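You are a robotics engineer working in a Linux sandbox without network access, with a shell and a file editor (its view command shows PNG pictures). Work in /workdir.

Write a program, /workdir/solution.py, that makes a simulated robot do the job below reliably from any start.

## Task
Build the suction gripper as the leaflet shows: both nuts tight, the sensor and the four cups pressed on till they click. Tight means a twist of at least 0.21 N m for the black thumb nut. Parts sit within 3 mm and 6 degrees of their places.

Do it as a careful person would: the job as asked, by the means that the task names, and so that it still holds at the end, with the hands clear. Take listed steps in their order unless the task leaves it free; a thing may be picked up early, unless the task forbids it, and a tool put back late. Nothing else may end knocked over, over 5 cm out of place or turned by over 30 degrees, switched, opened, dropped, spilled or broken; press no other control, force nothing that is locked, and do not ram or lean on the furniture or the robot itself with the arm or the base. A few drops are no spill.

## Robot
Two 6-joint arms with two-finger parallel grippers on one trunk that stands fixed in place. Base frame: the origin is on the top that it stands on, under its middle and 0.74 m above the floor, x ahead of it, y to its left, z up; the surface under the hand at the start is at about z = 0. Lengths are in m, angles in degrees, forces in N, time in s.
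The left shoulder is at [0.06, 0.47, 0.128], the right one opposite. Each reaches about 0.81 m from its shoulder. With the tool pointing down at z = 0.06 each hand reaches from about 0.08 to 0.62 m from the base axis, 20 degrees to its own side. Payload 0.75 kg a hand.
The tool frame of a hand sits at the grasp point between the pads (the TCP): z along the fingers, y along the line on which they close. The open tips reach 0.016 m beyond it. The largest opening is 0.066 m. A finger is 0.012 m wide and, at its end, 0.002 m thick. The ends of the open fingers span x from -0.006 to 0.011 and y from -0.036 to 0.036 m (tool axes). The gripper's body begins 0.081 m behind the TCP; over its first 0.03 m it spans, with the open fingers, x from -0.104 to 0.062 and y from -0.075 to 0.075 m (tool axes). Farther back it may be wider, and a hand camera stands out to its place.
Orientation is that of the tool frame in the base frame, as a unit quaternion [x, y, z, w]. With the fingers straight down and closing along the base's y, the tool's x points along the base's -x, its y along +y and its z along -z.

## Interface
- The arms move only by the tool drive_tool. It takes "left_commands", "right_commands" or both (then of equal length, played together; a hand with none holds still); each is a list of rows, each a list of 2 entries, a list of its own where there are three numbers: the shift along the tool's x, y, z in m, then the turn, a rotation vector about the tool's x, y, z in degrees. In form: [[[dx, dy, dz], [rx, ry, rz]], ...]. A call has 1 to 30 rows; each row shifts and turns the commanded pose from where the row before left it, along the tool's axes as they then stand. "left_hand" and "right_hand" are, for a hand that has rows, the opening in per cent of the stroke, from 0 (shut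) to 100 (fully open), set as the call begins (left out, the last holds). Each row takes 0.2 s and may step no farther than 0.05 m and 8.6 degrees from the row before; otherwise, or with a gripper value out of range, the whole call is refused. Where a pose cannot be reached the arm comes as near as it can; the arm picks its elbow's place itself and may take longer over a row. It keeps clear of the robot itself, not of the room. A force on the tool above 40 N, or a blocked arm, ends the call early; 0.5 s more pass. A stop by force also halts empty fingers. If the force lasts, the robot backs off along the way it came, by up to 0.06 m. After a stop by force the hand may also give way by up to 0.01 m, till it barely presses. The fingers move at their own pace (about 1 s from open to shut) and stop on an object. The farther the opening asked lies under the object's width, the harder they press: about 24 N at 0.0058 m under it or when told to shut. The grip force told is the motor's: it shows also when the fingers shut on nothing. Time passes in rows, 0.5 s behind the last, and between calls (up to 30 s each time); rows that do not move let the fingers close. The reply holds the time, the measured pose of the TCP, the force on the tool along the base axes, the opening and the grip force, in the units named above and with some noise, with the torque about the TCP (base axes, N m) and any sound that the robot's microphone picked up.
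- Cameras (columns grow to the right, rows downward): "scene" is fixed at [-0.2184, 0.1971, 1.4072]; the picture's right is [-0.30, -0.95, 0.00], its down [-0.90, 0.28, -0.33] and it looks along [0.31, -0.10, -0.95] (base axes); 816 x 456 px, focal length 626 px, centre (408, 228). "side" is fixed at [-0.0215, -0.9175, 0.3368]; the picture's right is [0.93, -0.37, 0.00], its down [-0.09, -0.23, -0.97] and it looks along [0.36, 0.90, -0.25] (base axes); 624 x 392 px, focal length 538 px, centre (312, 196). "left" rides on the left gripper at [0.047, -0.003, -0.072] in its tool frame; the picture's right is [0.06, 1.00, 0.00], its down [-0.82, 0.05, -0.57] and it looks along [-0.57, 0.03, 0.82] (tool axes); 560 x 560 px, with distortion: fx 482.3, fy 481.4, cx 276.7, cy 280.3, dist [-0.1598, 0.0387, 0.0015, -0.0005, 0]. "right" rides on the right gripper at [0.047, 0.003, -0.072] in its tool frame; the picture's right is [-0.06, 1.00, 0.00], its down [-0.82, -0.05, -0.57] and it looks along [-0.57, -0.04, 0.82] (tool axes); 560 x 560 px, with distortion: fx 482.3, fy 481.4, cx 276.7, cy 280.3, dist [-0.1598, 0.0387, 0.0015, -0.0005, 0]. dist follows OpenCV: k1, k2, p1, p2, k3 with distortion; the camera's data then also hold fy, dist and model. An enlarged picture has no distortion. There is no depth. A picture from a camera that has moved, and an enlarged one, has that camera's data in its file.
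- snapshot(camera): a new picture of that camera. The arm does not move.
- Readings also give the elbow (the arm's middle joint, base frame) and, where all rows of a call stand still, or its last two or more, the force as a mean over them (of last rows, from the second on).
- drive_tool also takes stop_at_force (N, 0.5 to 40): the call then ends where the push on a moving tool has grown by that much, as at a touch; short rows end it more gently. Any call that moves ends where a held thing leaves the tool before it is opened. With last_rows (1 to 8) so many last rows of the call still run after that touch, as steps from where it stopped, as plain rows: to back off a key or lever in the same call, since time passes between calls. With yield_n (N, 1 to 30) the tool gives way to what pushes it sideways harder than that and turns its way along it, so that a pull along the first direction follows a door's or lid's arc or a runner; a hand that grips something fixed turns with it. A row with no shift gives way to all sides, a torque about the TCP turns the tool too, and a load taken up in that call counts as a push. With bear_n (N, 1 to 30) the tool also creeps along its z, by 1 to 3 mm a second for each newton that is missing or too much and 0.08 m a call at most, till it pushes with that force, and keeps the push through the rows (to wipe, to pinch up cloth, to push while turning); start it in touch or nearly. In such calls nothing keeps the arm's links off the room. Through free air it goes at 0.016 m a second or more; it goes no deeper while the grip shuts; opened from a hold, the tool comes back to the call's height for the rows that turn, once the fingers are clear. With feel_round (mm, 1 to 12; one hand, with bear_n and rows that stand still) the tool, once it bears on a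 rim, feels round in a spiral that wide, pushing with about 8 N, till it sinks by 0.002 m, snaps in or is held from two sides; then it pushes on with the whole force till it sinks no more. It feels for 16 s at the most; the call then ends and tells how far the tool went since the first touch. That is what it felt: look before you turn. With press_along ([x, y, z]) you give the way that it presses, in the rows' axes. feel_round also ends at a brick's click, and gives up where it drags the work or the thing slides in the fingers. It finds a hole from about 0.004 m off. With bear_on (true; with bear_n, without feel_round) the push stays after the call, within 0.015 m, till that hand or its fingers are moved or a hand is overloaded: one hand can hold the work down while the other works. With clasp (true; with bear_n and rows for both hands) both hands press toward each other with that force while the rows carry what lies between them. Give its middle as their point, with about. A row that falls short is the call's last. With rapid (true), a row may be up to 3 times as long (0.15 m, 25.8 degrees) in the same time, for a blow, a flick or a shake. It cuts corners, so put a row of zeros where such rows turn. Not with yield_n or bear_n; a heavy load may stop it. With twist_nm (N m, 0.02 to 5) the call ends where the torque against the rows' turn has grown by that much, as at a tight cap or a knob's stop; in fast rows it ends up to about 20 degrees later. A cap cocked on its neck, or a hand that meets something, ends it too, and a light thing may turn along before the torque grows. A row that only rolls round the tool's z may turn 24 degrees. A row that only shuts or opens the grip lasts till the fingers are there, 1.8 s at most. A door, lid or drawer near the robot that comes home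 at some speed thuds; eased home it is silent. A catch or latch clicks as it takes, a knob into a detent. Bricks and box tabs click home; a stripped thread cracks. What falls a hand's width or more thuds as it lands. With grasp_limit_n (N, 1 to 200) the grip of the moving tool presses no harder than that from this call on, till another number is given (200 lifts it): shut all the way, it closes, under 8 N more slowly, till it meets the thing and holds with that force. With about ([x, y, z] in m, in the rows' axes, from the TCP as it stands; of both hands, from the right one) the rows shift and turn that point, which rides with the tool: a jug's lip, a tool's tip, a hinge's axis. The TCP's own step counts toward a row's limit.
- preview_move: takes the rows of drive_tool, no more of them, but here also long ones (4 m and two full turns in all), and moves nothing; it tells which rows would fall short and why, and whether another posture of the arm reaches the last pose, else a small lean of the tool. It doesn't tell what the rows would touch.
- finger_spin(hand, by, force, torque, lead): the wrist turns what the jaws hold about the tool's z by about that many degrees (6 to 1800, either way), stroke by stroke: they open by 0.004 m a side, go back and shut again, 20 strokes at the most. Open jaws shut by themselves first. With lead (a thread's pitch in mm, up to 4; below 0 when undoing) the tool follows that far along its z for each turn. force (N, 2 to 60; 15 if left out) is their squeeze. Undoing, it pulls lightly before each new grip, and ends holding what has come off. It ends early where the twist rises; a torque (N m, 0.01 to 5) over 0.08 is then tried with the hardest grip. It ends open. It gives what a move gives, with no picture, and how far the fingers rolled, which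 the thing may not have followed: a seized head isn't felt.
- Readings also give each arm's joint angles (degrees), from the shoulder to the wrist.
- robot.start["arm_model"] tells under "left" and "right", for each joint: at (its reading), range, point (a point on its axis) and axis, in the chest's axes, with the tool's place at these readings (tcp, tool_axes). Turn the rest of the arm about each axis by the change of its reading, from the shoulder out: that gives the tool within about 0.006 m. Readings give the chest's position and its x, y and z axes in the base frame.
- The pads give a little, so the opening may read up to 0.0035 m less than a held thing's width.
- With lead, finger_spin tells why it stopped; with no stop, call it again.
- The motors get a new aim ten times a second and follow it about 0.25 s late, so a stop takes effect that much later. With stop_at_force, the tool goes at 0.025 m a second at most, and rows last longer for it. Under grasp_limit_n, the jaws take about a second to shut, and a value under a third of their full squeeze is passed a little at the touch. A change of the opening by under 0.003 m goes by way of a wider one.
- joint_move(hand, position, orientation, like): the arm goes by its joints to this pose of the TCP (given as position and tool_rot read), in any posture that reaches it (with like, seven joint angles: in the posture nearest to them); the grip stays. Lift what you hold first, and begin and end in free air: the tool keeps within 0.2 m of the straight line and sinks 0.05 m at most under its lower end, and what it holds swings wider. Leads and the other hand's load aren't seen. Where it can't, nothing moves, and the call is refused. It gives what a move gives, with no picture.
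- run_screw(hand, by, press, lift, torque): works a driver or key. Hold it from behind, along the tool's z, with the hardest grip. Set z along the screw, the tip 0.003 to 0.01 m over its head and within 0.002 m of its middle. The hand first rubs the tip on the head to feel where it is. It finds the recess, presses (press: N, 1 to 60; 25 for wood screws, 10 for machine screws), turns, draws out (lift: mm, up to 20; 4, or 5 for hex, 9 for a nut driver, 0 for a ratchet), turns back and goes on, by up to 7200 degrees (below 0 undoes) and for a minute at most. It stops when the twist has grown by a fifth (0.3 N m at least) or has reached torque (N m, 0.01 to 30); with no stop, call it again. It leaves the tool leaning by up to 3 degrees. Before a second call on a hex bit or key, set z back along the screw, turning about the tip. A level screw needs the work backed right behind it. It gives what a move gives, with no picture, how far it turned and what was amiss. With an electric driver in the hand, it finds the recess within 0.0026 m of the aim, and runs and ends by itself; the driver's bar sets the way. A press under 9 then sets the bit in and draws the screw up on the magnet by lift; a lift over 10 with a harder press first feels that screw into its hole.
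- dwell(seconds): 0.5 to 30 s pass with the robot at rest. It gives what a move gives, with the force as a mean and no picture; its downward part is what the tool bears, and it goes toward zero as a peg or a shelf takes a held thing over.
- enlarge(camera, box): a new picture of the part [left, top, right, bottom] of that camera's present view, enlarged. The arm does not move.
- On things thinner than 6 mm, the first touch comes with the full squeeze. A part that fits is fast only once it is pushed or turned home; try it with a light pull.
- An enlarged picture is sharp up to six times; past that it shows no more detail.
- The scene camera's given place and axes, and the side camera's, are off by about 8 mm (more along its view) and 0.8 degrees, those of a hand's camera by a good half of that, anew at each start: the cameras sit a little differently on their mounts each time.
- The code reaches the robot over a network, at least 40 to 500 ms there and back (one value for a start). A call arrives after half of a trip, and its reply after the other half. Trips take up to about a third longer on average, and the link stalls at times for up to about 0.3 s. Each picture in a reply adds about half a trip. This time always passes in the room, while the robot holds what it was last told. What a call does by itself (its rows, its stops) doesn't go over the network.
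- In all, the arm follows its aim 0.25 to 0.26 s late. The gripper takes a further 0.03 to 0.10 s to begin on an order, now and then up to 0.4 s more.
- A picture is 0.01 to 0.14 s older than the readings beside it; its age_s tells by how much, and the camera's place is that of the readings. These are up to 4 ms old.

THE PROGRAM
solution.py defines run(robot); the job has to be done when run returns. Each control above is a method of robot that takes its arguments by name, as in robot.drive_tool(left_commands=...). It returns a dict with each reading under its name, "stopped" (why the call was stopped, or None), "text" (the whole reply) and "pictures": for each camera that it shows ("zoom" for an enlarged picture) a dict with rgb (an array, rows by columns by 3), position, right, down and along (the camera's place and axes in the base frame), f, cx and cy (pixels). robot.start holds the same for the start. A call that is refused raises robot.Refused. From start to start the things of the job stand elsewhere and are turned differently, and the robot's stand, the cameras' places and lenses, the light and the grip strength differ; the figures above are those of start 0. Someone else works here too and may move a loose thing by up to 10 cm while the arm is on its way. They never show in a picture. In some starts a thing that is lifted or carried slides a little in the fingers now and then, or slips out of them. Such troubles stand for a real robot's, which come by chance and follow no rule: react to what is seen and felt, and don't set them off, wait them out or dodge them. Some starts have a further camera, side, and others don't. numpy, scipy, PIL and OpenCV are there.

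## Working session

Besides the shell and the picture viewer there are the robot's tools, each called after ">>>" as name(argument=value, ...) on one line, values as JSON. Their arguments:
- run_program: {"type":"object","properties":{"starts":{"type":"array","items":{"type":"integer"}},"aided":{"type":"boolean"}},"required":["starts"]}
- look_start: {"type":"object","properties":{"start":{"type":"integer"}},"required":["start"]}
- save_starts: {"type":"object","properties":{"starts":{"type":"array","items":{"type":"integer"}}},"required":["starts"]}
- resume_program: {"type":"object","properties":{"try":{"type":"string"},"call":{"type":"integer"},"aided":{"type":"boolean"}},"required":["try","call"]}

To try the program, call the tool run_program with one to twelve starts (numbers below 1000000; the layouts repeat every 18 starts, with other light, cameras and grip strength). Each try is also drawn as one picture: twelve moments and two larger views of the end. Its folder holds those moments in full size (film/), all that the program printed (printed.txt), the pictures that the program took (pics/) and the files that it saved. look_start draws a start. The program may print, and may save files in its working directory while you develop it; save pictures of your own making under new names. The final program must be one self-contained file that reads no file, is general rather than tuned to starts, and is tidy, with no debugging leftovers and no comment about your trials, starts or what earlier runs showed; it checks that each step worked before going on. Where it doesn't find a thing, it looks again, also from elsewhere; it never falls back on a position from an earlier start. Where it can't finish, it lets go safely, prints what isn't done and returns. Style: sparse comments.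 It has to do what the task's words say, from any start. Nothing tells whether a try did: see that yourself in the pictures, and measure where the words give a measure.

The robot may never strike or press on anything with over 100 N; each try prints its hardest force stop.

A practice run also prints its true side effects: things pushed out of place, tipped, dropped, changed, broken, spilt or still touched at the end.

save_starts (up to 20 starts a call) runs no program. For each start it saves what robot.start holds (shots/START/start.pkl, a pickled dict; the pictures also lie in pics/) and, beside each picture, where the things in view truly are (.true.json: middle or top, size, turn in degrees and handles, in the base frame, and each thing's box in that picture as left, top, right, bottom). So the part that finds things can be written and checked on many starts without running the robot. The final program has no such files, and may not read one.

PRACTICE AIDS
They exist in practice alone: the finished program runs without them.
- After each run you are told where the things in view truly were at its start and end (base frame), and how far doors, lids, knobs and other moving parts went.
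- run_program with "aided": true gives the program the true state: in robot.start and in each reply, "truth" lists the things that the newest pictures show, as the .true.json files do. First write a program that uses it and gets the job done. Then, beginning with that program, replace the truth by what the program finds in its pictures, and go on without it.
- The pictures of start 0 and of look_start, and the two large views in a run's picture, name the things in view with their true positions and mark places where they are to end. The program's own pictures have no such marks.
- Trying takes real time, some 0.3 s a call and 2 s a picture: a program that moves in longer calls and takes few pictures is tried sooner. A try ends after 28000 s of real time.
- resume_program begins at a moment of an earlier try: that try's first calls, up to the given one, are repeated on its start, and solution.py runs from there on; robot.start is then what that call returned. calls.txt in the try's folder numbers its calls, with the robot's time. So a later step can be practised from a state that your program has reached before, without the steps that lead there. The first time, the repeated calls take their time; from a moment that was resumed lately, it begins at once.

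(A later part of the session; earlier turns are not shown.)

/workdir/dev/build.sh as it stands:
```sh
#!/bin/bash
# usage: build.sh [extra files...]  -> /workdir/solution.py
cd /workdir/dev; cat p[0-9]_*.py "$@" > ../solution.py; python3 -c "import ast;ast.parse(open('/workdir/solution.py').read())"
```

```bash
cd /workdir/dev; cat p9_job.py
```

```text
# ---------------------------------------------------------------- the job

RELAY_COST = 2.5
CLEAR = 40 * MM
TIGHT = 0.36
FINGERTIP = (4.6, 0, 17)


def prices(reaches):
    return np.array([reach.cost + reach.grip.cost / 2 if reach else np.inf for reach in reaches])


def cheapest(reaches, what):
    if not any(reaches):
        raise Trouble("no way to reach " + what)
    return reaches[prices(reaches).argmin()]


class Job(Cell):
    def build(self):
        self.set_up()
        self.explore()
        for step in self.steps:
            while not all(seat.done for seat in step):
                stock = [part.middle() for part in self.loose if part.kind is step[0].kind] or [np.zeros(3)]
                self.complete(max((seat for seat in step if not seat.done),
                                  key=lambda seat: np.linalg.norm(self.place(seat)[:3, 3] - np.mean(stock, 0))))

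    def complete(self, seat):
        for attempt in range(8):
            try:
                if attempt:
                    self.recover(seat)
                if not seat.filled:
                    self.fit(self.fetch(seat), seat)
                    self.review(seat)
                if seat.kind is NUT:
                    self.screw_down(seat)
                elif seat.kind in (SENSOR, CUP) and not seat.done:
                    self.push_home(seat)
                seat.done = True
                return
            except (Trouble, self.robot.Refused) as trouble:
                reason = trouble
        raise Trouble("%s: %s" % (seat.kind.name, reason))

    def place(self, seat):
        return self.body() @ seat.pose()

    def reaches(self, kind, T, grips, without=None, focus=None, arms=None):
        rooms = [self.room(arm, without) for arm in arms or self.arms]
        return [room.reach(kind, T, grip, focus) for room in rooms for grip in grips]

    def plan(self, seat, parts):
        """Chooses a part and a way to take it; also tells how to set it down, if it cannot go straight to the seat."""
        kind = seat.kind
        ends = prices(self.reaches(kind, self.place(seat), kind.grips, focus=self.body()[:3, 3]))
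        ends += [(2 * grip.angle / np.pi) ** 2 if kind is not NUT or grip is kind.grips[0] else np.inf
                 for grip in kind.grips] * 2
        picks = [self.reaches(kind, part.T, kind.grips, part) for part in parts]
        taking = np.array([prices(pick) + 2 * part.failures for part, pick in zip(parts, picks)])
        part = parts[taking.min(1).argmin()]
        stops, risks, onward, via = [], [], ends, np.full((1, len(ends)), np.inf)
        for slant in kind.leans[kind.leans < 2]:
            if (taking + onward).min() < taking.min() + ends.min() + RELAY_COST * (1 + (slant > 0)) + 0.5:
                break
            for spot, attitude in itertools.product(self.free_spots(part), kind.attitudes(8)):
                if attitude[0] == slant:
                    stops.append(self.reaches(kind, kind.resting(spot, *attitude), kind.grips))
                    risks.append(RELAY_COST + 1.5 * (slant > 0))
            table = np.array([prices(stop) for stop in stops]).reshape(-1, len(ends))
            for _ in range(3 * bool(stops)):
                via = table + ((table + onward).min(1) + risks)[:, None]
                onward = np.minimum(ends, via.min(0))
        index, hold = np.unravel_index((taking + onward).argmin(), taking.shape)
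        if not np.isfinite(taking[index, hold] + onward[hold]):
            return parts[index], None, None
        return parts[index], picks[index][hold], stops[via[:, hold].argmin()][hold] if onward[hold] < ends[hold] else None

    def fetch(self, seat):
        """Gets a part into a hand that can take it to the seat, by way of the table if need be."""
        kind = seat.kind
        for _ in range(12):
            parts = [part for part in self.loose if part.kind is kind]
            if not parts:
                self.search(kind, self.last_place)
                continue
            part, pick, _ = self.plan(seat, parts)
            self.last_place = part.middle()
            if not self.inspect(part, pick and pick.arm) or part.kind is not kind:
                continue
            _, pick, drop = self.plan(seat, [part])
            if not pick:
                self.make_room(part)
            elif self.grasp(part, pick):
                if not drop:
                    return pick.arm
                self.put(drop)
        raise Trouble("could not get hold of one")

    def make_room(self, part):
        """Sets aside the nearest part that can be taken."""
        for other in sorted(self.loose, key=lambda other: other.gap(part.middle())):
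            if other is not part and other.gap(part.middle()) < 0.09 and self.inspect(other):
                picks = self.reaches(other.kind, other.T, other.kind.grips, other)
                if any(picks):
                    pick = cheapest(picks, "it")
                    if self.grasp(other, pick):
                        self.set_aside(pick.arm)
                    return
        raise Trouble("no room to take it")

    def grasp(self, part, reach):
        """Takes a part up; tells False if it is no longer where it was seen."""
        arm, kind, point = reach.arm, part.kind, reach.grip.point
        part.failures += 1
        self.move(arm, arm.joints(shift(*CLEAR * reach.way) @ reach.tool), reach.opening)
        view = arm.view()
        arm.mask_fingers(view)
        match = fit_on_table(view, kind.model, part.T @ reach.spin, solids_of(self.things(part)), 3, 4)
        if match.support < 0.3 or match.x @ match.x > 20:
            return False
        tool = match.T @ inverse(reach.grip.G)
        if reach.way[2] > 0.99:
            arm.approach(tool, point, 20 * MM, 1.5 * MM)
        else:
            arm.line(shift(*22 * MM * reach.way) @ tool, 6 * MM)
            arm.settle(shift(*22 * MM * reach.way) @ tool, point, 0, 1.5 * MM)
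        arm.stroke(tool, point, 1.5 * MM * reach.way, 3 * MM, learn=0.5)
        arm.settle(tool, point, 0, 1 * MM, tries=4)
        arm.relax(3, opening=0, grasp_limit_n=200)
        if not -4.5 * MM < arm.opening - reach.grip.width < 2 * MM:
            self.let_go(arm, reach.opening, reach.way)
            raise Trouble("the fingers did not close on it")
        self.loose.remove(part)
        arm.held, arm.grip = Part(kind, inverse(arm.tool()) @ match.T), reach.grip
        self.draw_back(arm, reach.way)
        self.check_hold(arm, arm.view())
        return True

    def draw_back(self, arm, way=Z, length=CLEAR):
        if way[2] > 0.99:
            arm.stroke(arm.tool(), PAD, length * way, 4 * MM)
        else:
            arm.line(shift(*length * way) @ arm.tool(), 4 * MM)

    def let_go(self, arm, opening, way=Z):
        arm.relax(2)
        arm.rest(2, opening=opening)
        arm.held = None
        self.draw_back(arm, way)

    def check_hold(self, arm, view):
        if arm.opening < arm.grip.width / 3:
            arm.held = None
            raise Trouble("it has slipped out")
        if not arm.see_held(view):
            raise Trouble("it has shifted in the fingers")

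    def put(self, reach):
        """Sets the held part on the table."""
        arm, kind, T = reach.arm, reach.arm.held.kind, reach.tool @ reach.grip.G
        self.move(arm, arm.joints(shift(*CLEAR * reach.way) @ reach.tool))
        arm.see_held(arm.view())
        tool = T @ inverse(arm.held.T)
        arm.approach(tool, PAD, 6 * MM, 2.5 * MM)
        arm.stroke(tool, PAD, -1.5 * MM * Z, 1.5 * MM)
        self.last_place = T[:3, 3]
        self.loose.append(Part(kind, T))
        self.let_go(arm, reach.opening, reach.way)

    def set_aside(self, arm):
        kind, grip = arm.held.kind, arm.grip._replace(G=arm.held.T)
        spots = self.free_spots(Part(kind, arm.tool() @ grip.G))
        for slant in kind.leans:
            drops = [drop for spot in spots for attitude in kind.attitudes(8) if attitude[0] == slant
                     for drop in self.reaches(kind, kind.resting(spot, *attitude), [grip], arms=[arm])]
            if any(drops):
                return self.put(cheapest(drops, "the table"))
        raise Trouble("no place to set it down")

    def sight(self, arm, seat):
        """Measures the held part and the seat in one picture; gives the seat's pose, or None."""
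        view = arm.view()
        self.check_hold(arm, view)
        arm.mask_fingers(view)
        match = self.calibration.observe(arm, view, arm.in_hand())
        return arm.camera() @ match.T @ seat.pose() if match.good else None

    def fit(self, arm, seat):
        """Takes the held part to its seat, slides it on, and presses it if it is one that clicks."""
        kind = seat.kind
        reach = cheapest(self.reaches(kind, self.place(seat), [arm.grip._replace(G=arm.held.T)],
                                      focus=self.body()[:3, 3], arms=[arm]), "its seat")
        over = arm.joints(shift(z=kind.travel + 25 * MM) @ reach.tool)
        self.move(arm, self.room(arm).raised(over, reach.tool[2, 3] + 0.15 - seat.pose()[2, 3]))
        self.last_place = self.place(seat)[:3, 3]
        T = self.sight(arm, seat)
        if T is None:
            raise Trouble("the body is not where it was")

        def goal():
            return T @ reach.spin @ inverse(arm.held.T)

        def foot():
            return (arm.held.T @ inverse(reach.spin))[:3, 3]

        def miss():
            return apply(arm.tool(), foot()) - T[:3, 3]

        def entered():
            return miss()[2] < kind.travel - 2 * MM and np.hypot(*miss()[:2]) < 3.5 * MM

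        arm.clicked = False
        for attempt in range(5):
            arm.approach(goal(), foot(), kind.travel + 14 * MM, 2.5 * MM)
            seen = self.sight(arm, seat)
            T = T if seen is None else seen
            arm.stroke(goal(), foot(), (kind.travel + 4 * MM) * Z, learn=0.5)
            arm.settle(goal(), foot(), kind.travel + 4 * MM, 0.55 * MM)
            arm.stroke(goal(), foot(), (kind.travel - 6 * MM) * Z, 1.5 * MM)
            if not entered() and attempt:
                arm.feel_round(4 * MM)
                arm.see_held(arm.view())
            if entered() or arm.clicked:
                break
            self.draw_back(arm, length=18 * MM)
        else:
            raise Trouble("it does not go on")
        if kind is not NUT:
            arm.stroke(goal(), foot(), (1 if kind is SPRING else -2) * MM * Z, 2 * MM)
        if kind is CROSS_ARM:
            for angle in (2, -2, 3.5, -3.5):
                if miss()[2] > 2.5 * MM:
                    arm.stroke(nudge(goal(), np.r_[0, 0, 0, Z * angle * DEG], T[:3, 3]), foot(), -2 * MM * Z)
        if kind in (SENSOR, CUP):
            seat.done = self.press_till_click(arm, foot(), (6, 9, 11.5, 14))
        self.fill(seat)
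        self.let_go(arm, reach.opening)

    def press_till_click(self, arm, point, forces):
        for force in forces:
            if not arm.clicked:
                arm.press(force, point)
        return arm.clicked

    def push_home(self, seat):
        """Presses on a part's top with the shut fingers."""
        pokes = grips(0, seat.kind.height / MM, range(-40, 41, 10), FINGERTIP)
        reach = cheapest(self.reaches(seat.kind, shift(z=4 * MM) @ self.place(seat), pokes, focus=self.body()[:3, 3]), "its top")
        arm, point = reach.arm, reach.grip.point
        self.move(arm, arm.joints(shift(z=30 * MM) @ reach.tool), 0)
        view = arm.view()
        arm.mask_fingers(view)
        self.calibration.observe(arm, view)
        tool = self.place(seat) @ reach.spin @ inverse(reach.grip.G)
        arm.approach(tool, point, 4 * MM, 1 * MM)
        arm.stroke(tool, point, -3 * MM * Z)
        arm.clicked = False
        clicked = self.press_till_click(arm, point, (5, 8, 11, 14, 17, 20))
        self.let_go(arm, 0)
        if not clicked:
            raise Trouble("no click")

    def measure(self, seat, view, body, lift=0.0):
        """The pose of a seat's part in the body's frame, if it shows there; body is the body's pose in the view."""
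        others = self.assembly(other for other in self.seats if other.filled and other is not seat)
        T = body @ shift(z=lift) @ seat.pose()
        modes = np.kron(np.eye(2), T[:3, :3]) * (0.8, 0.8, 3, 1.5, 1.5, 2) * POSE_UNITS
        match = locate(view, seat.kind.model, T, modes, others.solids.moved(body))
        return inverse(body) @ match.T if match.support > 0.27 else None

    def review(self, seat, lift=None):
        """Checks by a picture that a part sits in its seat; a nut may stand so much higher."""
        lift = 7.4 * MM * (seat.kind is NUT) if lift is None else lift
        for swing in (0, 60, -60):
            middle = apply(self.place(seat), seat.kind.middle)
            arm = min(self.arms, key=lambda arm: np.linalg.norm(middle - arm.shoulder))
            arm, view = self.look_at(middle, 0.2, [arm], azimuth=bearing(middle - arm.shoulder) + swing * DEG, tilt=18 * DEG)
            arm.mask_fingers(view)
            body = self.calibration.observe(arm, view)
            T = self.measure(seat, view, body.T, lift) if body.good else None
            if T is not None:
                miss = np.abs(difference(T, shift(z=lift) @ seat.pose()))
                if (miss < (2.5, 2.5, 3, 6, 6, 6) * POSE_UNITS).all():
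                    if seat.kind is CROSS_ARM:
                        seat.offset = upright(T, seat.offset[2, 3])
                        self.fill(seat)
                    return
        self.fill(seat, False)
        seat.done = False
        raise Trouble("it is not in its seat")

    def centre_on(self, arm, T, point, height):
        """Finds the nut near T and brings a point of the upright tool onto its axis; gives the nut's pose."""
        view = arm.view()
        arm.mask_fingers(view)
        match = fit_on_table(view, NUT.model, T, Solids(), 1.5, 0.1)
        if match.support < 0.3:
            raise Trouble("the nut is out of sight")
        T = shift(*match.T[:3, 3])
        R = turn(np.cross(arm.tool()[:3, 2], -Z)) @ arm.tool()[:3, :3]
        tool = pose(R, T[:3, 3] + height * Z - R @ point)
        if arm.tool()[2, 3] > tool[2, 3] + 10 * MM:
            arm.approach(tool, point, 2 * MM, 1 * MM)
        elif np.linalg.norm(difference(tool, arm.tool())[3:]) > 1.2 * DEG:
            arm.stroke(tool, point)
        arm.settle(tool, point, 0, 0.8 * MM, 1.5 * MM, tries=3)
        return T

    def screw_down(self, seat):
        """Spins a nut down stroke by stroke, then tightens it with the hardest grip."""
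        T = shift(z=7.4 * MM) @ self.place(seat)
        self.fill(seat, False)
        reaches = self.reaches(NUT, T, NUT.grips[:1], focus=self.body()[:3, 3])
        self.fill(seat)
        reach = cheapest(reaches, "the nut")
        arm, axis, loose = reach.arm, np.array([0, 0, 11 * MM]), 42 * MM
        self.move(arm, np.r_[arm.joints(shift(z=25 * MM) @ reach.tool)[:5], -150 * DEG], loose)
        self.calibration.loosen(4 * MM, 4 * DEG)
        bottom = self.place(seat)[2, 3]
        for stroke in range(16):
            T = self.centre_on(arm, T, axis, 10 * MM)
            sink = np.array([0, 1, 0, 0, 0, 0])
            arm.send([arm.lead(arm.q + sink * 0.25 * DEG * (T[2, 3] > bottom + 6.4 * MM), sink)] * 4,
                     opening=0, grasp_limit_n=8)
            stopped = arm.roll(150 * DEG - arm.aim[5], twist_nm=0.15)["stopped"]
            snug = stopped and T[2, 3] < bottom + 3.5 * MM
            if stopped and not snug:
                arm.roll(max(-150 * DEG - arm.aim[5], -120 * DEG))
            arm.relax(2, opening=loose)
            arm.roll((-30 if snug else -150) * DEG - arm.aim[5])
            if snug:
                break
        else:
            raise Trouble("the nut does not run down")
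        T = self.centre_on(arm, T, PAD, 12 * MM)
        arm.relax(3, opening=0, grasp_limit_n=200)
        for _ in range(30):
            aim = forward(arm.aim, arm.shoulder) @ nudge(np.eye(4), np.r_[0, 0, 0, Z * 1.2 * DEG], PAD)
            arm.send([backward(aim, arm.shoulder)] * 3)
            if abs(arm.twist) > TIGHT:
                break
        twist = abs(arm.twist)
        self.let_go(arm, loose)
        if twist < TIGHT:
            raise Trouble("the nut is not tight")
        self.review(seat, 0)
        self.review(min(self.steps[0], key=lambda arm_seat: abs(arm_seat.offset[0, 3] - seat.offset[0, 3])))

    def recover(self, seat):
        """Gets the hands clear and empty, and makes sure where the body stands."""
        for arm in self.arms:
            arm.relax(1)
            if arm.held and arm.opening < arm.grip.width / 3:
                arm.held = None
            if self.room(arm).slack(arm.q, arm.opening) < 10 * MM:
                self.draw_back(arm)
            if arm.held:
                self.set_aside(arm)
        self.find_body()

    def find_body(self):
        for attempt in range(4):
            if attempt:
                for arm in self.arms:
                    self.travel(arm, self.parking(arm))
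                x, y, yaw = self.calibration.x[-3:]
                seen = scan([self.scene()], self.calibration.model, (x - 0.13, x + 0.13), (y - 0.13, y + 0.13),
                            yaw + np.arange(-90, 90, 4) * DEG, 4 * MM)[0][1]
                self.calibration.x[-3:] = *seen[:2, 3], bearing(seen[:3, 0])
            self.calibration.loosen(*((18 * MM, 3 * DEG) if attempt else (5 * MM, 4 * DEG)))
            arm, view = self.look_at(self.body()[:3, 3] + 0.08 * Z, 0.25, tilt=8 * attempt * DEG)
            arm.mask_fingers(view)
            if self.calibration.observe(arm, view).good:
                return
        raise Trouble("the body is not to be found")

    def finish(self):
        """Leaves the hands empty and clear, and tells what is not done."""
        for arm in self.arms:
            try:
                if arm.held:
                    self.draw_back(arm)
                    self.set_aside(arm)
                self.travel(arm, self.parking(arm))
            except (Trouble, self.robot.Refused) as trouble:
                print("The %s hand is not parked: %s" % (arm.name, trouble))
        left = collections.Counter(seat.kind.name for seat in self.seats if not seat.done)
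        print("Not done: " + ", ".join("%d x %s" % (n, name) for name, n in left.items()) if left else "Done.")


def run(robot):
    job = Job(robot)
    try:
        job.build()
    except (Trouble, robot.Refused) as trouble:
        print("Stopped:", trouble)
    job.finish()
```

```bash
cd /workdir/dev; ./build.sh d_log.py; wc -l ../solution.py
```

```text
2142 ../solution.py
```

>>> run_program(starts=[5,6,8], aided=true)

```text
start 5: the program ran to its end; ended at 734 s after 414 calls; force stops 0; side effects: none; picture: runs/018_start5/film.png
truly, at the start (base frame, m): gripper body middle [0.275, 0.075, 0.044], turned -90.0 degrees; blue cross arm middle [0.059, 0.196, 0.028], turned 85.0 degrees; blue cross arm middle [0.389, 0.103, 0.028], turned 170.0 degrees; stem spring middle [0.382, 0.281, 0.014], turned -135.0 degrees; stem spring middle [0.295, 0.48, 0.014], turned 30.0 degrees; stem spring middle [0.309, 0.321, 0.014], turned -83.0 degrees; stem spring middle [0.472, 0.335, 0.014], turned -11.0 degrees; black thumb nut middle [0.351, 0.36, 0.023], turned -176.0 degrees; black thumb nut middle [0.177, 0.36, 0.011], turned 58.0 degrees; green suction cup middle [0.302, -0.239, 0.019], turned 154.0 degrees; green suction cup middle [0.161, -0.02, 0.019], turned 129.0 degrees; green suction cup middle [0.158, -0.184, 0.031], turned 126.0 degrees; green suction cup middle [0.227, -0.295, 0.019], turned -164.0 degrees; sheet sensor middle [0.238, -0.179, 0.046], turned -113.0 degrees; cup board middle [0.242, -0.163, 0.013], turned -81.0 degrees; spring board middle [0.309, 0.407, 0.012], turned -89.0 degrees
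truly, at the end (base frame, m): gripper body middle [0.276, 0.081, 0.044], turned -74.0 degrees; blue cross arm middle [0.257, 0.148, 0.088], turned -74.0 degrees; blue cross arm middle [0.296, 0.015, 0.087], turned -74.0 degrees; stem spring middle [0.382, 0.281, 0.014], turned -135.0 degrees; stem spring middle [0.295, 0.48, 0.014], turned 30.0 degrees; stem spring middle [0.309, 0.321, 0.014], turned -83.0 degrees; stem spring middle [0.472, 0.335, 0.014], turned -11.0 degrees; black thumb nut middle [0.296, 0.014, 0.087], turned -141.0 degrees; black thumb nut middle [0.177, 0.36, 0.011], turned 58.0 degrees; green suction cup middle [0.302, -0.239, 0.019], turned 154.0 degrees; green suction cup middle [0.161, -0.02, 0.019], turned 129.0 degrees; green suction cup middle [0.158, -0.184, 0.031], turned 126.0 degrees; green suction cup middle [0.227, -0.295, 0.019], turned -164.0 degrees; sheet sensor middle [0.238, -0.179, 0.046], turned -113.0 degrees; spring board middle [0.309, 0.407, 0.012], turned -89.0 degrees; cup board middle [0.242, -0.163, 0.013], turned -81.0 degrees
Stopped: thumb nut: the nut is out of sight
Not done: 2 x thumb nut, 1 x sensor, 4 x spring, 4 x cup
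{'found13': 1, 'the nut is out of sight': 4} cpu 107

start 6: the program ran to its end; ended at 743 s after 426 calls; force stops 0; side effects: none; picture: runs/018_start6/film.png
truly, at the start (base frame, m): gripper body middle [0.257, 0.071, 0.044], turned -87.0 degrees; blue cross arm middle [0.317, 0.251, 0.028], turned -86.0 degrees; blue cross arm middle [0.322, 0.317, 0.028], turned -86.0 degrees; stem spring middle [0.434, 0.272, 0.014], turned -102.0 degrees; stem spring middle [0.279, 0.199, 0.014], turned 165.0 degrees; stem spring middle [0.494, 0.398, 0.014], turned -138.0 degrees; stem spring middle [0.394, 0.071, 0.014], turned 100.0 degrees; black thumb nut middle [0.192, 0.323, 0.011], turned 83.0 degrees; black thumb nut middle [0.168, 0.253, 0.011], turned 51.0 degrees; green suction cup middle [0.186, -0.123, 0.019], turned -85.0 degrees; green suction cup middle [0.395, -0.017, 0.019], turned -82.0 degrees; green suction cup middle [0.394, -0.137, 0.031], turned -17.0 degrees; green suction cup middle [0.164, -0.252, 0.019], turned -51.0 degrees; sheet sensor middle [0.264, -0.176, 0.046], turned 113.0 degrees; cup board middle [0.29, -0.192, 0.013], turned -95.0 degrees; leaflet middle [0.564, 0.075, 0.133], turned -90.0 degrees
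truly, at the end (base frame, m): gripper body middle [0.255, 0.086, 0.044], turned -84.0 degrees; blue cross arm middle [0.262, 0.016, 0.087], turned -84.0 degrees; blue cross arm middle [0.248, 0.156, 0.088], turned -85.0 degrees; stem spring middle [0.434, 0.272, 0.014], turned -102.0 degrees; stem spring middle [0.279, 0.199, 0.014], turned 165.0 degrees; stem spring middle [0.494, 0.398, 0.014], turned -138.0 degrees; stem spring middle [0.394, 0.071, 0.014], turned 100.0 degrees; black thumb nut middle [0.192, 0.323, 0.011], turned 83.0 degrees; black thumb nut middle [0.262, 0.017, 0.087], turned 104.0 degrees; green suction cup middle [0.186, -0.123, 0.019], turned -85.0 degrees; green suction cup middle [0.395, -0.017, 0.019], turned -82.0 degrees; green suction cup middle [0.394, -0.137, 0.031], turned -17.0 degrees; green suction cup middle [0.164, -0.252, 0.019], turned -51.0 degrees; sheet sensor middle [0.264, -0.176, 0.046], turned 113.0 degrees; spring board middle [0.325, 0.41, 0.012], turned -90.0 degrees; cup board middle [0.29, -0.192, 0.013], turned -95.0 degrees
Stopped: thumb nut: the nut is out of sight
Not done: 2 x thumb nut, 1 x sensor, 4 x spring, 4 x cup
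{'found15': 1, 'the nut is out of sight': 3} cpu 97

start 8: the program ran to its end; ended at 721 s after 377 calls; force stops 0; side effects: none; picture: runs/018_start8/film.png
truly, at the start (base frame, m): gripper body middle [0.263, -0.091, 0.044], turned -1.0 degrees; blue cross arm middle [0.333, 0.154, 0.028], turned 93.0 degrees; blue cross arm middle [0.146, 0.122, 0.028], turned 166.0 degrees; stem spring middle [0.438, 0.347, 0.014], turned -97.0 degrees; stem spring middle [0.455, 0.403, 0.014], turned -29.0 degrees; black thumb nut middle [0.242, 0.429, 0.011], turned -23.0 degrees; black thumb nut middle [0.379, 0.216, 0.011], turned 27.0 degrees; green suction cup middle [0.341, 0.059, 0.019], turned -101.0 degrees; green suction cup middle [0.472, -0.314, 0.019], turned 48.0 degrees; green suction cup middle [0.421, 0.021, 0.019], turned 57.0 degrees; green suction cup middle [0.131, -0.313, 0.019], turned -79.0 degrees; sheet sensor middle [0.396, -0.368, 0.034], turned -69.0 degrees; spring board middle [0.325, 0.31, 0.012], turned -90.0 degrees; cup board middle [0.245, -0.292, 0.013], turned -64.0 degrees; leaflet middle [0.563, -0.027, 0.133], turned -90.0 degrees
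truly, at the end (base frame, m): gripper body middle [0.25, -0.078, 0.044], turned -15.0 degrees; blue cross arm middle [0.183, -0.059, 0.087], turned -15.0 degrees; blue cross arm middle [0.318, -0.096, 0.088], turned 165.0 degrees; stem spring middle [0.438, 0.347, 0.014], turned -97.0 degrees; stem spring middle [0.455, 0.403, 0.014], turned -29.0 degrees; black thumb nut middle [0.242, 0.429, 0.011], turned -23.0 degrees; black thumb nut middle [0.183, -0.06, 0.087], turned 109.0 degrees; green suction cup middle [0.341, 0.059, 0.019], turned -101.0 degrees; green suction cup middle [0.472, -0.314, 0.019], turned 48.0 degrees; green suction cup middle [0.421, 0.021, 0.019], turned 57.0 degrees; green suction cup middle [0.131, -0.313, 0.019], turned -79.0 degrees; sheet sensor middle [0.396, -0.368, 0.034], turned -69.0 degrees; spring board middle [0.325, 0.31, 0.012], turned -90.0 degrees; cup board middle [0.245, -0.292, 0.013], turned -64.0 degrees
Stopped: thumb nut: the nut is out of sight
Not done: 2 x thumb nut, 1 x sensor, 4 x spring, 4 x cup
{'found14': 1, 'the nut is out of sight': 4} cpu 119
```

```bash
cd /workdir/runs; ls; cat 018_start5/log.txt | cut -c1-220
```

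```text
002_start0
003_start0
004_start0
004_start2
005_start0
006_start0
006_start12
006_start14
006_start15
006_start16
006_start6
007_start0
007_start12
008_start0
009_start0
010_start0
011_start0
012_start0
013_start0
014_start0
015_start0
016_start0
017_start19
017_start20
017_start21
017_start22
017_start23
017_start25
017_start27
017_start28
017_start29
017_start31
017_start34
017_start35
018_start5
018_start6
018_start8
   0.0  set_up
  10.2   observe M(0.59,691,0,True)
  14.9   observe M(0.51,782,1,True)
  20.0   observe M(0.58,726,3,True)
  29.0   observe M(0.55,729,8,True)
  32.6   observe M(0.61,496,2,True)
  36.4   observe M(0.54,679,3,True)
  36.4  explore
 107.7    !! look_at Trouble('no clear view') ['look_at:1494']
 132.1  loose cross arm@[383.  97.  27.] lean 2 cross arm@[ 54. 194.  27.] lean 1 cup@[ 290. -245.   18.] lean 0 cup@[ 148. -187.   30.] lean 0 cup@[154. -24.  18.] lean 0 cup@[ 214. -300.   18.] lean 1 sensor@[ 229. -18
 132.1  boards [(array([ 229.8, -167.2]), 9), (array([300.9, 402.6]), -179)]
 163.2  ===== seat:cross arm[-70.   0.] call 60
 163.2  fetch seat:cross arm[-70.   0.]
 163.2   plan seat:cross arm[-70.   0.] (cross arm@[383.  97.  27.] lean 2, cross arm@[ 54. 194.  27.] lean 1)
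 163.2   = plan (cross arm@[383.  97.  27.] lean 2, <left grip 0 cost 0.2 tilt 2 at [382.  93.  23.] lean 2 way 1.0>, None) 1s
 163.2   inspect cross arm@[383.  97.  27.] lean 2 left
 170.8   = inspect True 1s
 170.8   plan seat:cross arm[-70.   0.] (cross arm@[384.  96.  26.] lean 2)
 170.8   = plan (cross arm@[384.  96.  26.] lean 2, <left grip 0 cost 0.2 tilt 2 at [383.  92.  22.] lean 2 way 1.0>, None) 1s
 170.8    grasp cross arm@[384.  96.  26.] lean 2 <left grip 0 cost 0.2 tilt 2 at [383.  92.  22.] lean 2 way 1.0>
 186.4     in hand True M(0.70,176,1,) [-0.2  0.6 -0.2  0.2 -0.1 -0. ]
 186.4    = grasp True 1s
 186.4   held 29.6 [-0.  -0.   1.   0.6 -0.1 -0.2]
 186.4  = fetch left 4s
 186.4  fit left seat:cross arm[-70.   0.]
 192.4    in hand True M(0.67,176,0,) [ 0.1  0.   0.  -0.1 -0.1 -0. ]
 192.4    observe M(0.60,179,1,True)
 196.0   stroke [0.4 1.  9.9] lean 3.1 
 196.7   settle [-0.3 -0.9 14. ] lean 3.2 
 196.7    in hand True M(0.65,176,0,) [-0.   0.   0.  -0.1 -0.   0. ]
 196.7    observe M(0.50,136,1,True)
 199.6   stroke [ 0.8 -0.7  3.3] lean 2.1 
 205.8   settle [ 0.4 -1.1  4. ] lean 2.0 
 207.7   stroke [-0.2 -0.3 -6.1] lean 0.9 
 210.7   stroke [ -0.1  -0.  -26.2] lean 0.9 
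 216.0  review seat:cross arm[-70.   0.]
 219.4   observe M(0.52,627,6,True)
 219.4   measure [-0.8 -1.2 -1.5  0.7 -0.3 -0.4]
 221.2  ===== seat:cross arm[70.  0.] call 97
 221.2  fetch seat:cross arm[70.  0.]
 221.2   plan seat:cross arm[70.  0.] (cross arm@[ 54. 194.  27.] lean 1)
 221.2   = plan (cross arm@[ 54. 194.  27.] lean 1, <left grip 0 cost 0.3 tilt 1 at [ 58. 193.  23.] lean 1 way 1.0>, None) 0s
 221.2   inspect cross arm@[ 54. 194.  27.] lean 1 left
 224.0   = inspect True 2s
 224.0   plan seat:cross arm[70.  0.] (cross arm@[ 54. 196.  27.] lean 1)
 224.0   = plan (cross arm@[ 54. 196.  27.] lean 1, <left grip 0 cost 0.3 tilt 1 at [ 58. 196.  23.] lean 1 way 1.0>, None) 0s
 224.0    grasp cross arm@[ 54. 196.  27.] lean 1 <left grip 0 cost 0.3 tilt 1 at [ 58. 196.  23.] lean 1 way 1.0>
 241.2     in hand True M(0.69,176,0,) [-0.6 -0.1 -0.1  0.2 -0.1 -0.2]
 241.2    = grasp True 1s
 241.2   held 29.6 [-0.6  0.1 -0.9  0.2 -0.1  0. ]
 241.2  = fetch left 3s
 241.2  fit left seat:cross arm[70.  0.]
 250.2    in hand True M(0.70,176,0,) [-0.   0.   0.2 -0.  -0.2 -0. ]
 250.2    observe M(0.57,178,3,True)
 254.4   stroke [ 0.1 -1.  14.7] lean 5.6 
 254.4   settle [ 0.1 -1.  14.7] lean 5.6 
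 254.4    in hand True M(0.68,176,0,) [-0.1 -0.  -0.1  0.   0.2 -0. ]
 254.4    observe M(0.47,181,3,True)
 257.3   stroke [-1.2 -0.5  3.8] lean 4.0 
 258.1   settle [-0.1  0.2  3.7] lean 4.0 
 260.0   stroke [-0.2 -0.4 -5.5] lean 3.0 
 263.0   stroke [ -0.4  -0.  -26.8] lean 0.6 
 267.9  review seat:cross arm[70.  0.]
 274.4   observe M(0.53,1313,9,True)
 274.4   measure [ 0.2 -1.   0.6  1.8  0.6 -1.2]
 276.4  ===== seat:thumb nut[-70.   0.] call 126
 276.4  fetch seat:thumb nut[-70.   0.]
 276.4   plan seat:thumb nut[-70.   0.] (thumb nut@[350. 352.  23.] lean 0, thumb nut@[177. 355.  11.] lean 0)
 276.4   = plan (thumb nut@[350. 352.  23.] lean 0, <left grip 0 cost 0.6 tilt 0 at [350. 352.  33.] lean 0 way 1.0>, None) 2s
 276.4   inspect thumb nut@[350. 352.  23.] lean 0 left
 281.8   = inspect True 2s
 281.8   plan seat:thumb nut[-70.   0.] (thumb nut@[350. 355.  23.] lean 1)
 281.8   = plan (thumb nut@[350. 355.  23.] lean 1, <left grip 0 cost 0.7 tilt 1 at [350. 355.  33.] lean 1 way 1.0>, None) 2s
 281.8    grasp thumb nut@[350. 355.  23.] lean 1 <left grip 0 cost 0.7 tilt 1 at [350. 355.  33.] lean 1 way 1.0>
 287.6    = grasp False 0s
 287.6   plan seat:thumb nut[-70.   0.] (thumb nut@[350. 355.  23.] lean 1, thumb nut@[177. 355.  11.] lean 0)
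 287.6   = plan (thumb nut@[350. 355.  23.] lean 1, <left grip 0 cost 0.7 tilt 1 at [350. 355.  33.] lean 1 way 1.0>, None) 2s
 287.6   inspect thumb nut@[350. 355.  23.] lean 1 left
 292.1   = inspect False 2s
 292.1   plan seat:thumb nut[-70.   0.] (thumb nut@[177. 355.  11.] lean 0, thumb nut@[352. 421.  22.] lean 0)
 292.1   = plan (thumb nut@[352. 421.  22.] lean 0, <left grip 0 cost 0.8 tilt 0 at [352. 421.  32.] lean 0 way 1.0>, None) 2s
 292.1   inspect thumb nut@[352. 421.  22.] lean 0 left
 297.6   = inspect True 1s
 297.6   plan seat:thumb nut[-70.   0.] (thumb nut@[352. 420.  22.] lean 0)
 297.6   = plan (thumb nut@[352. 420.  22.] lean 0, <left grip 0 cost 0.8 tilt 0 at [353. 420.  32.] lean 0 way 1.0>, None) 2s
 297.6    grasp thumb nut@[352. 420.  22.] lean 0 <left grip 0 cost 0.8 tilt 0 at [353. 420.  32.] lean 0 way 1.0>
 311.4     in hand True M(0.39,155,1,) [ 0.  -0.8 -0.5 -0.3  0.1  0.2]
 311.4    = grasp True 1s
 311.4   held 28.5 [ 0.3  0.1 -0.2 -0.6  0.3  0.3]
 311.4  = fetch left 16s
 311.4  fit left seat:thumb nut[-70.   0.]
 316.4    in hand True M(0.45,155,0,) [-0.1 -0.  -0.   0.1 -0.   0. ]
 316.4    observe M(0.48,543,8,True)
 320.6   stroke [-1.   0.1 13.7] lean 2.6 
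 320.6   settle [-1.   0.1 13.7] lean 2.6 
 320.6    in hand True M(0.42,155,0,) [ 0.  -0.  -0.  -0.   0.1  0. ]
 320.6    observe M(0.47,383,2,True)
 323.0   stroke [-0.8  0.1  2.8] lean 1.6 
 324.6   settle [-0.2 -0.2  5. ] lean 1.9 
 326.7   stroke [ 1.  -1.1 -4. ] lean 1.4 
 331.6  review seat:thumb nut[-70.   0.]
 331.6    !! look_at Trouble('no clear view') ['look_at:1494']
 331.6  recover seat:thumb nut[-70.   0.]
 333.6   find_body
 337.8    observe M(0.47,1113,5,True)
 337.8  screw_down seat:thumb nut[-70.   0.]
 354.8   nut [268.8   1.8  83.5] off [-0.3  0.5  9.4]
 366.0   nut [269.2   1.6  82.7] off [ 0.5 -0.3 10.4]
 375.6   nut [268.9   1.6  81.7] off [ 0.2 -0.3 10.4]
 385.3   nut [269.2   1.7  80.6] off [ 0.  -0.2 10.6]
 395.3   nut [270.2   0.4  79.7] off [-0.4 -0.1 10.2]
 404.1   nut [270.3   0.4  78.8] off [ 0.2 -0.5 10.6]
 415.0    !! centre_on Trouble('the nut is out of sight') ['centre_on:1950']
 415.0  recover seat:thumb nut[-70.   0.]
 419.4   find_body
 424.9    observe M(0.08,1093,5,False)
 434.7    observe M(0.42,982,6,True)
 434.7  screw_down seat:thumb nut[-70.   0.]
 454.1   nut [294.3 -37.1  77.4] off [ 0.3 -0.  11.3]
 465.6   nut [294.9 -36.   75.9] off [ 0.4  0.2 10.6]
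 468.9   stopped stopped in row 7 (right hand): the torque grew by the amount asked; th (0.03, -0.11)
 473.1   nut [298.9 -31.   75.4] off [-1.1  2.2 16.6]
 475.5   twist 0.07
 476.6   twist 0.25
 477.8   twist 0.3
 478.9   twist 0.31
 480.1   twist 0.34
 481.2   twist 0.29
 482.4   twist 0.28
 483.5   twist 0.28
 484.7   twist 0.26
 485.8   twist 0.25
 487.2   twist 0.2
 488.3   twist 0.04
 489.5   twist 0.06
 490.6   twist 0.1
 491.8   twist 0.08
 492.9   twist 0.14
 494.1   twist 0.14
 495.2   twist 0.11
 496.4   twist 0.1
 497.5   twist 0.18
 498.7   twist 0.23
 499.9   twist 0.24
 501.0   twist 0.31
 502.1   twist 0.36
 503.3   twist 0.34
 504.4   twist 0.4
 509.2   review seat:thumb nut[-70.   0.] 0
 509.2     !! look_at Trouble('no clear view') ['look_at:1494']
 509.2  recover seat:thumb nut[-70.   0.]
 511.2   find_body
 518.1    observe M(0.43,1077,4,True)
 518.1  screw_down seat:thumb nut[-70.   0.]
 540.3   nut [295.7 -33.   76.6] off [-1.1  0.5  8.5]
 542.8   stopped stopped in row 3 (right hand): the torque grew by the amount asked; th (0.04, -0.13)
 549.0   nut [294.  -34.2  75.7] off [-2.6 -1.8  8.3]
 551.3   twist 0.08
 552.4   twist 0.31
 553.6   twist 0.17
 554.7   twist 0.43
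 559.8   review seat:thumb nut[-70.   0.] 0
 559.8     !! look_at Trouble('no clear view') ['look_at:1494']
 559.8  recover seat:thumb nut[-70.   0.]
 561.9   find_body
 568.6    observe M(0.44,1070,3,True)
 568.6  screw_down seat:thumb nut[-70.   0.]
 592.4   nut [289.8 -35.6  76.1] off [-1.1 -0.3  9. ]
 594.8   stopped stopped in row 2 (right hand): the torque grew by the amount asked; th (0.04, -0.16)
 600.0   nut [288.2 -27.4  75.6] off [ 1.  -1.1 13.3]
 602.3   twist 0.1
 603.5   twist 0.4
 608.4   review seat:thumb nut[-70.   0.] 0
 608.4     !! look_at Trouble('no clear view') ['look_at:1494']
 608.4  recover seat:thumb nut[-70.   0.]
 610.5   find_body
 617.4    observe M(0.43,989,4,True)
 617.4  screw_down seat:thumb nut[-70.   0.]
 639.2   nut [288.7 -26.1  76.1] off [-0.4 -0.1 11.3]
 641.5   stopped stopped in row 3 (right hand): the torque grew by the amount asked; th (0.02, -0.04)
 644.0    !! centre_on Trouble('the nut is out of sight') ['centre_on:1950']
 644.0  recover seat:thumb nut[-70.   0.]
 648.4   find_body
 655.3    observe M(0.44,970,5,True)
 655.3  screw_down seat:thumb nut[-70.   0.]
 678.9   nut [283.9 -12.4  75.9] off [-0.1 -0.2 10. ]
 682.8   stopped stopped in row 6 (right hand): the held thing left the tool; the comma (0.03, -0.04)
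 684.6    !! centre_on Trouble('the nut is out of sight') ['centre_on:1950']
 684.6  recover seat:thumb nut[-70.   0.]
 689.1   find_body
 695.9    observe M(0.43,1010,5,True)
 695.9  screw_down seat:thumb nut[-70.   0.]
 722.4   nut [287.7  -0.   76.3] off [0.7 0.5 9.4]
 726.2   stopped stopped in row 6 (right hand): the held thing left the tool; the comma (0.03, -0.01)
 727.9    !! centre_on Trouble('the nut is out of sight') ['centre_on:1950']
 727.9  finish
```

```bash
cd /workdir/runs; for s in 6 8; do grep -n "" 018_start$s/log.txt | sed -n '/seat:thumb nut/,$p' | cut -d: -f2- | grep -v "plan\|in hand" | head -62 | cut -c1-150; echo ------; done; sed -n 150,200p 018_start5/calls.txt | cut -c1-200; ls 018_start5 018_start5/pics | head -80 | tr '\n' ' '
```

```text
 277.3  ===== seat:thumb nut[-70.   0.] call 121
 277.3  fetch seat:thumb nut[-70.   0.]
 277.3   inspect thumb nut@[167. 254.  11.] lean 0 left
 283.5   = inspect True 3s
 283.5    grasp thumb nut@[167. 255.  11.] lean 1 <left grip 0 cost 0.5 tilt 1 at [167. 255.  21.] lean 1 way 1.0>
 301.1    = grasp True 1s
 301.1   held 28.4 [-0.2 -0.1 -1.2  0.5 -0.2 -0.8]
 301.1  = fetch left 8s
 301.1  fit left seat:thumb nut[-70.   0.]
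 308.8    observe M(0.47,581,8,True)
 313.6   stroke [ 1.   0.4 13.1] lean 2.2 
 313.6   settle [ 1.   0.4 13.1] lean 2.2 
 313.6    observe M(0.42,382,9,True)
 316.1   stroke [0.3 0.1 2.9] lean 1.1 
 316.1   settle [0.3 0.1 2.9] lean 1.1 
 317.9   stroke [-0.1  0.1 -2.1] lean 0.7 
 322.9  review seat:thumb nut[-70.   0.]
 322.9    !! look_at Trouble('no clear view') ['look_at:1494']
 322.9  recover seat:thumb nut[-70.   0.]
 325.2   find_body
 329.7    observe M(0.44,1070,5,True)
 329.7  screw_down seat:thumb nut[-70.   0.]
 340.1   nut [262.    3.8  83.8] off [-0.2  0.  10.5]
 350.8   nut [262.1   3.7  83.5] off [0.2 0.3 9.8]
 360.7   nut [262.5   3.8  82.5] off [-0.2  0.1 10.3]
 371.7   nut [262.4   3.6  81.4] off [ 0.4  0.5 11. ]
 381.5   nut [262.1   3.5  80.5] off [-0.7 -0.   9.7]
 391.7   nut [262.8   3.8  79.4] off [-0.3 -0.6 10. ]
 403.5   nut [262.5   3.7  78. ] off [-0.1 -0.3  9.9]
 415.0   nut [262.7   2.8  77.3] off [-0.5  1.2 10.2]
 419.0   stopped stopped in row 9 (left hand): the torque grew by the amount asked; the (-0.13, -0.03)
 425.5   nut [265.2   4.8  76.8] off [-1.3 -0.1 13.2]
 427.9   twist 0.09
 429.1   twist 0.1
 430.3   twist 0.18
 431.5   twist 0.12
 432.7   twist 0.15
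 433.9   twist 0.17
 435.1   twist 0.2
 436.3   twist 0.22
 437.5   twist 0.24
 438.7   twist 0.15
 439.9   twist 0.21
 441.1   twist 0.28
 442.3   twist 0.2
 443.5   twist 0.31
 444.7   twist 0.3
 445.9   twist 0.33
 447.2   twist 0.36
 448.4   twist 0.29
 449.6   twist 0.35
 450.8   twist 0.38
 455.8   review seat:thumb nut[-70.   0.] 0
 455.8     !! look_at Trouble('no clear view') ['look_at:1494']
 455.8  recover seat:thumb nut[-70.   0.]
 457.9   find_body
 459.8    observe M(0.45,1067,3,True)
 459.8  screw_down seat:thumb nut[-70.   0.]
 474.0   nut [262.    3.3  77.3] off [-0.2 -0.3 12.7]
 476.7   stopped stopped in row 4 (left hand): the torque grew by the amount asked; the (-0.14, -0.02)
 483.2   nut [261.2   6.6  76.5] off [ 1.8  0.7 15. ]
 485.6   twist 0.17
------
 295.7  ===== seat:thumb nut[-70.   0.] call 127
 295.7  fetch seat:thumb nut[-70.   0.]
 295.7   inspect thumb nut@[379. 216.  10.] lean 0 left
 310.9   = inspect True 1s
 310.9    grasp thumb nut@[379. 216.  11.] lean 0 <left grip 0 cost 0.1 tilt 0 at [379. 215.  21.] lean 0 way 1.0>
 334.7    = grasp True 1s
 334.7   held 27.4 [-0.  -0.2  0.4  0.4  1.6 -0.3]
 334.7   put <left grip 0 cost 0.2 tilt 0 at [125.  25.  21.] lean 0 way 1.0>
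 354.4   inspect thumb nut@[125.  25.  11.] lean 0 right
 371.9   = inspect True 2s
 371.9    grasp thumb nut@[125.  26.  10.] lean 0 <right grip 0 cost 0.3 tilt 0 at [125.  27.  20.] lean 0 way 1.0>
 395.9    = grasp True 2s
 395.9   held 27.2 [-1.  -0.1 -0.9 -1.1  0.3  0.3]
 395.9  = fetch right 31s
 395.9  fit right seat:thumb nut[-70.   0.]
 402.6    observe M(0.45,574,2,True)
 407.0   stroke [ 0.5  0.9 14.3] lean 3.4 
 407.0   settle [ 0.5  0.9 14.3] lean 3.4 
 407.0    observe M(0.47,359,2,True)
 409.6   stroke [ 0.2 -0.4  3.7] lean 2.2 
 409.6   settle [ 0.2 -0.4  3.7] lean 2.2 
 411.6   stroke [ 0.2  0.3 -3.5] lean 1.6 
 416.5  review seat:thumb nut[-70.   0.]
 416.5    !! look_at Trouble('no clear view') ['look_at:1494']
 416.5  recover seat:thumb nut[-70.   0.]
 418.9   find_body
 420.8    observe M(0.47,1271,10,True)
 420.8  screw_down seat:thumb nut[-70.   0.]
 432.1   nut [193.4 -89.8  83.2] off [ 0.2 -0.3 10. ]
 442.0   nut [193.5 -89.1  82.4] off [ 0.  -0.8 10.7]
 452.2   nut [193.4 -89.1  81.3] off [ 0.2 -0.3  9.9]
 461.3   nut [193.6 -88.8  80.1] off [-0.4 -0.3  8.7]
 471.5   nut [193.7 -88.5  79.4] off [ 0.3 -0.7  9.9]
 482.3   nut [193.3 -88.6  78.6] off [-0.6 -0.5  9.4]
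 493.8   nut [193.4 -88.4  77.3] off [ 0.1 -0.1  9.9]
 502.6   nut [193.5 -88.   76.5] off [-0.5 -0.4  9.1]
 506.8   stopped stopped in row 10 (right hand): the torque grew by the amount asked; t (0.0, -0.13)
 513.5   nut [193.9 -86.   76.1] off [ 1.7  1.2 14.6]
 516.0   twist 0.11
 517.2   twist 0.32
 518.4   twist 0.29
 519.6   twist 0.34
 520.8   twist 0.39
 525.8   review seat:thumb nut[-70.   0.] 0
 525.8     !! look_at Trouble('no clear view') ['look_at:1494']
 525.8  recover seat:thumb nut[-70.   0.]
 528.1   find_body
 530.4    observe M(0.48,1279,9,True)
 530.4  screw_down seat:thumb nut[-70.   0.]
 542.0   nut [193.9 -85.6  75.9] off [ 0.7 -0.5 11.2]
 545.8   stopped stopped in row 5 (right hand): the held thing left the tool; the comma (0.0, -0.01)
 547.6    !! centre_on Trouble('the nut is out of sight') ['centre_on:1950']
 547.6  recover seat:thumb nut[-70.   0.]
 552.2   find_body
 554.5    observe M(0.48,1311,5,True)
 554.5  screw_down seat:thumb nut[-70.   0.]
 570.4   nut [190.2 -71.9  76.1] off [-0.2 -0.5 11.3]
 573.3   stopped stopped in row 3 (right hand): the torque grew by the amount asked; th (-0.01, -0.15)
 578.2   nut [189.2 -71.2  75.8] off [-3.3  1.1 12.4]
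 580.6   twist 0.03
 581.8   twist -0.13
 583.0   twist 0.0
------
150 324.6 s drive_tool
151 326.7 s drive_tool
152 327.7 s drive_tool
153 328.8 s drive_tool
154 331.6 s drive_tool
155 332.8 s drive_tool
156 333.6 s drive_tool
157 337.8 s drive_tool
158 337.9 s snapshot
159 344.2 s drive_tool
160 344.2 s snapshot
161 345.6 s drive_tool
162 347.1 s drive_tool
163 347.9 s drive_tool
164 348.6 s drive_tool
165 349.4 s drive_tool
166 350.1 s drive_tool
167 350.9 s drive_tool
168 351.6 s drive_tool
169 352.4 s drive_tool
170 353.2 s drive_tool
171 354.1 s drive_tool
172 354.8 s drive_tool
173 356.2 s drive_tool
174 359.3 s drive_tool
175 360.3 s drive_tool
176 363.5 s drive_tool
177 363.6 s snapshot
178 364.5 s drive_tool
179 365.3 s drive_tool
180 366.0 s drive_tool
181 367.4 s drive_tool
182 370.6 s drive_tool
183 371.5 s drive_tool
184 374.6 s drive_tool
185 374.7 s snapshot
186 375.6 s drive_tool
187 377.0 s drive_tool
188 380.2 s drive_tool
189 381.2 s drive_tool
190 384.3 s drive_tool
191 384.4 s snapshot
192 385.3 s drive_tool
193 386.7 s drive_tool
194 390.2 s drive_tool
195 391.2 s drive_tool
196 394.3 s drive_tool
197 394.4 s snapshot
198 395.3 s drive_tool
199 396.7 s drive_tool
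200 400.0 s drive_tool
018_start5: calls.txt film film.png log.txt pics printed.txt solution.py state_163.20.pkl state_221.20.pkl state_276.40.pkl views.pkl  018_start5/pics: 000_left.json 000_left.png 000_right.json 000_right.png 000_scene.json 000_scene.png 000_side.json 000_side.png 003_scene.json 003_scene.png 006_left.json 006_left.png 008_left.json 008_left.png 011_left.json 011_left.png 015_right.json 015_right.png 018_right.json 018_right.png 020_right.json 020_right.png 023_right.json 023_right.png 025_right.json 025_right.png 028_right.json 028_right.png 032_left.json 032_left.png 034_left.json 034_left.png 037_left.json 037_left.png 041_left.json 041_left.png 044_left.json 044_left.png 048_right.json 048_right.png 051_right.json 051_right.png 053_right.json 053_right.png 056_right.json 056_right.png 059_left.json 059_left.png 062_left.json 062_left.png 066_right.json 066_right.png 068_right.json 068_right.png 071_right.json 071_right.png 073_right.json 073_right.png 076_right.json 076_right.png 081_left.json 081_left.png 084_left.json 084_left.png 094_left.json 094_left.png 
```

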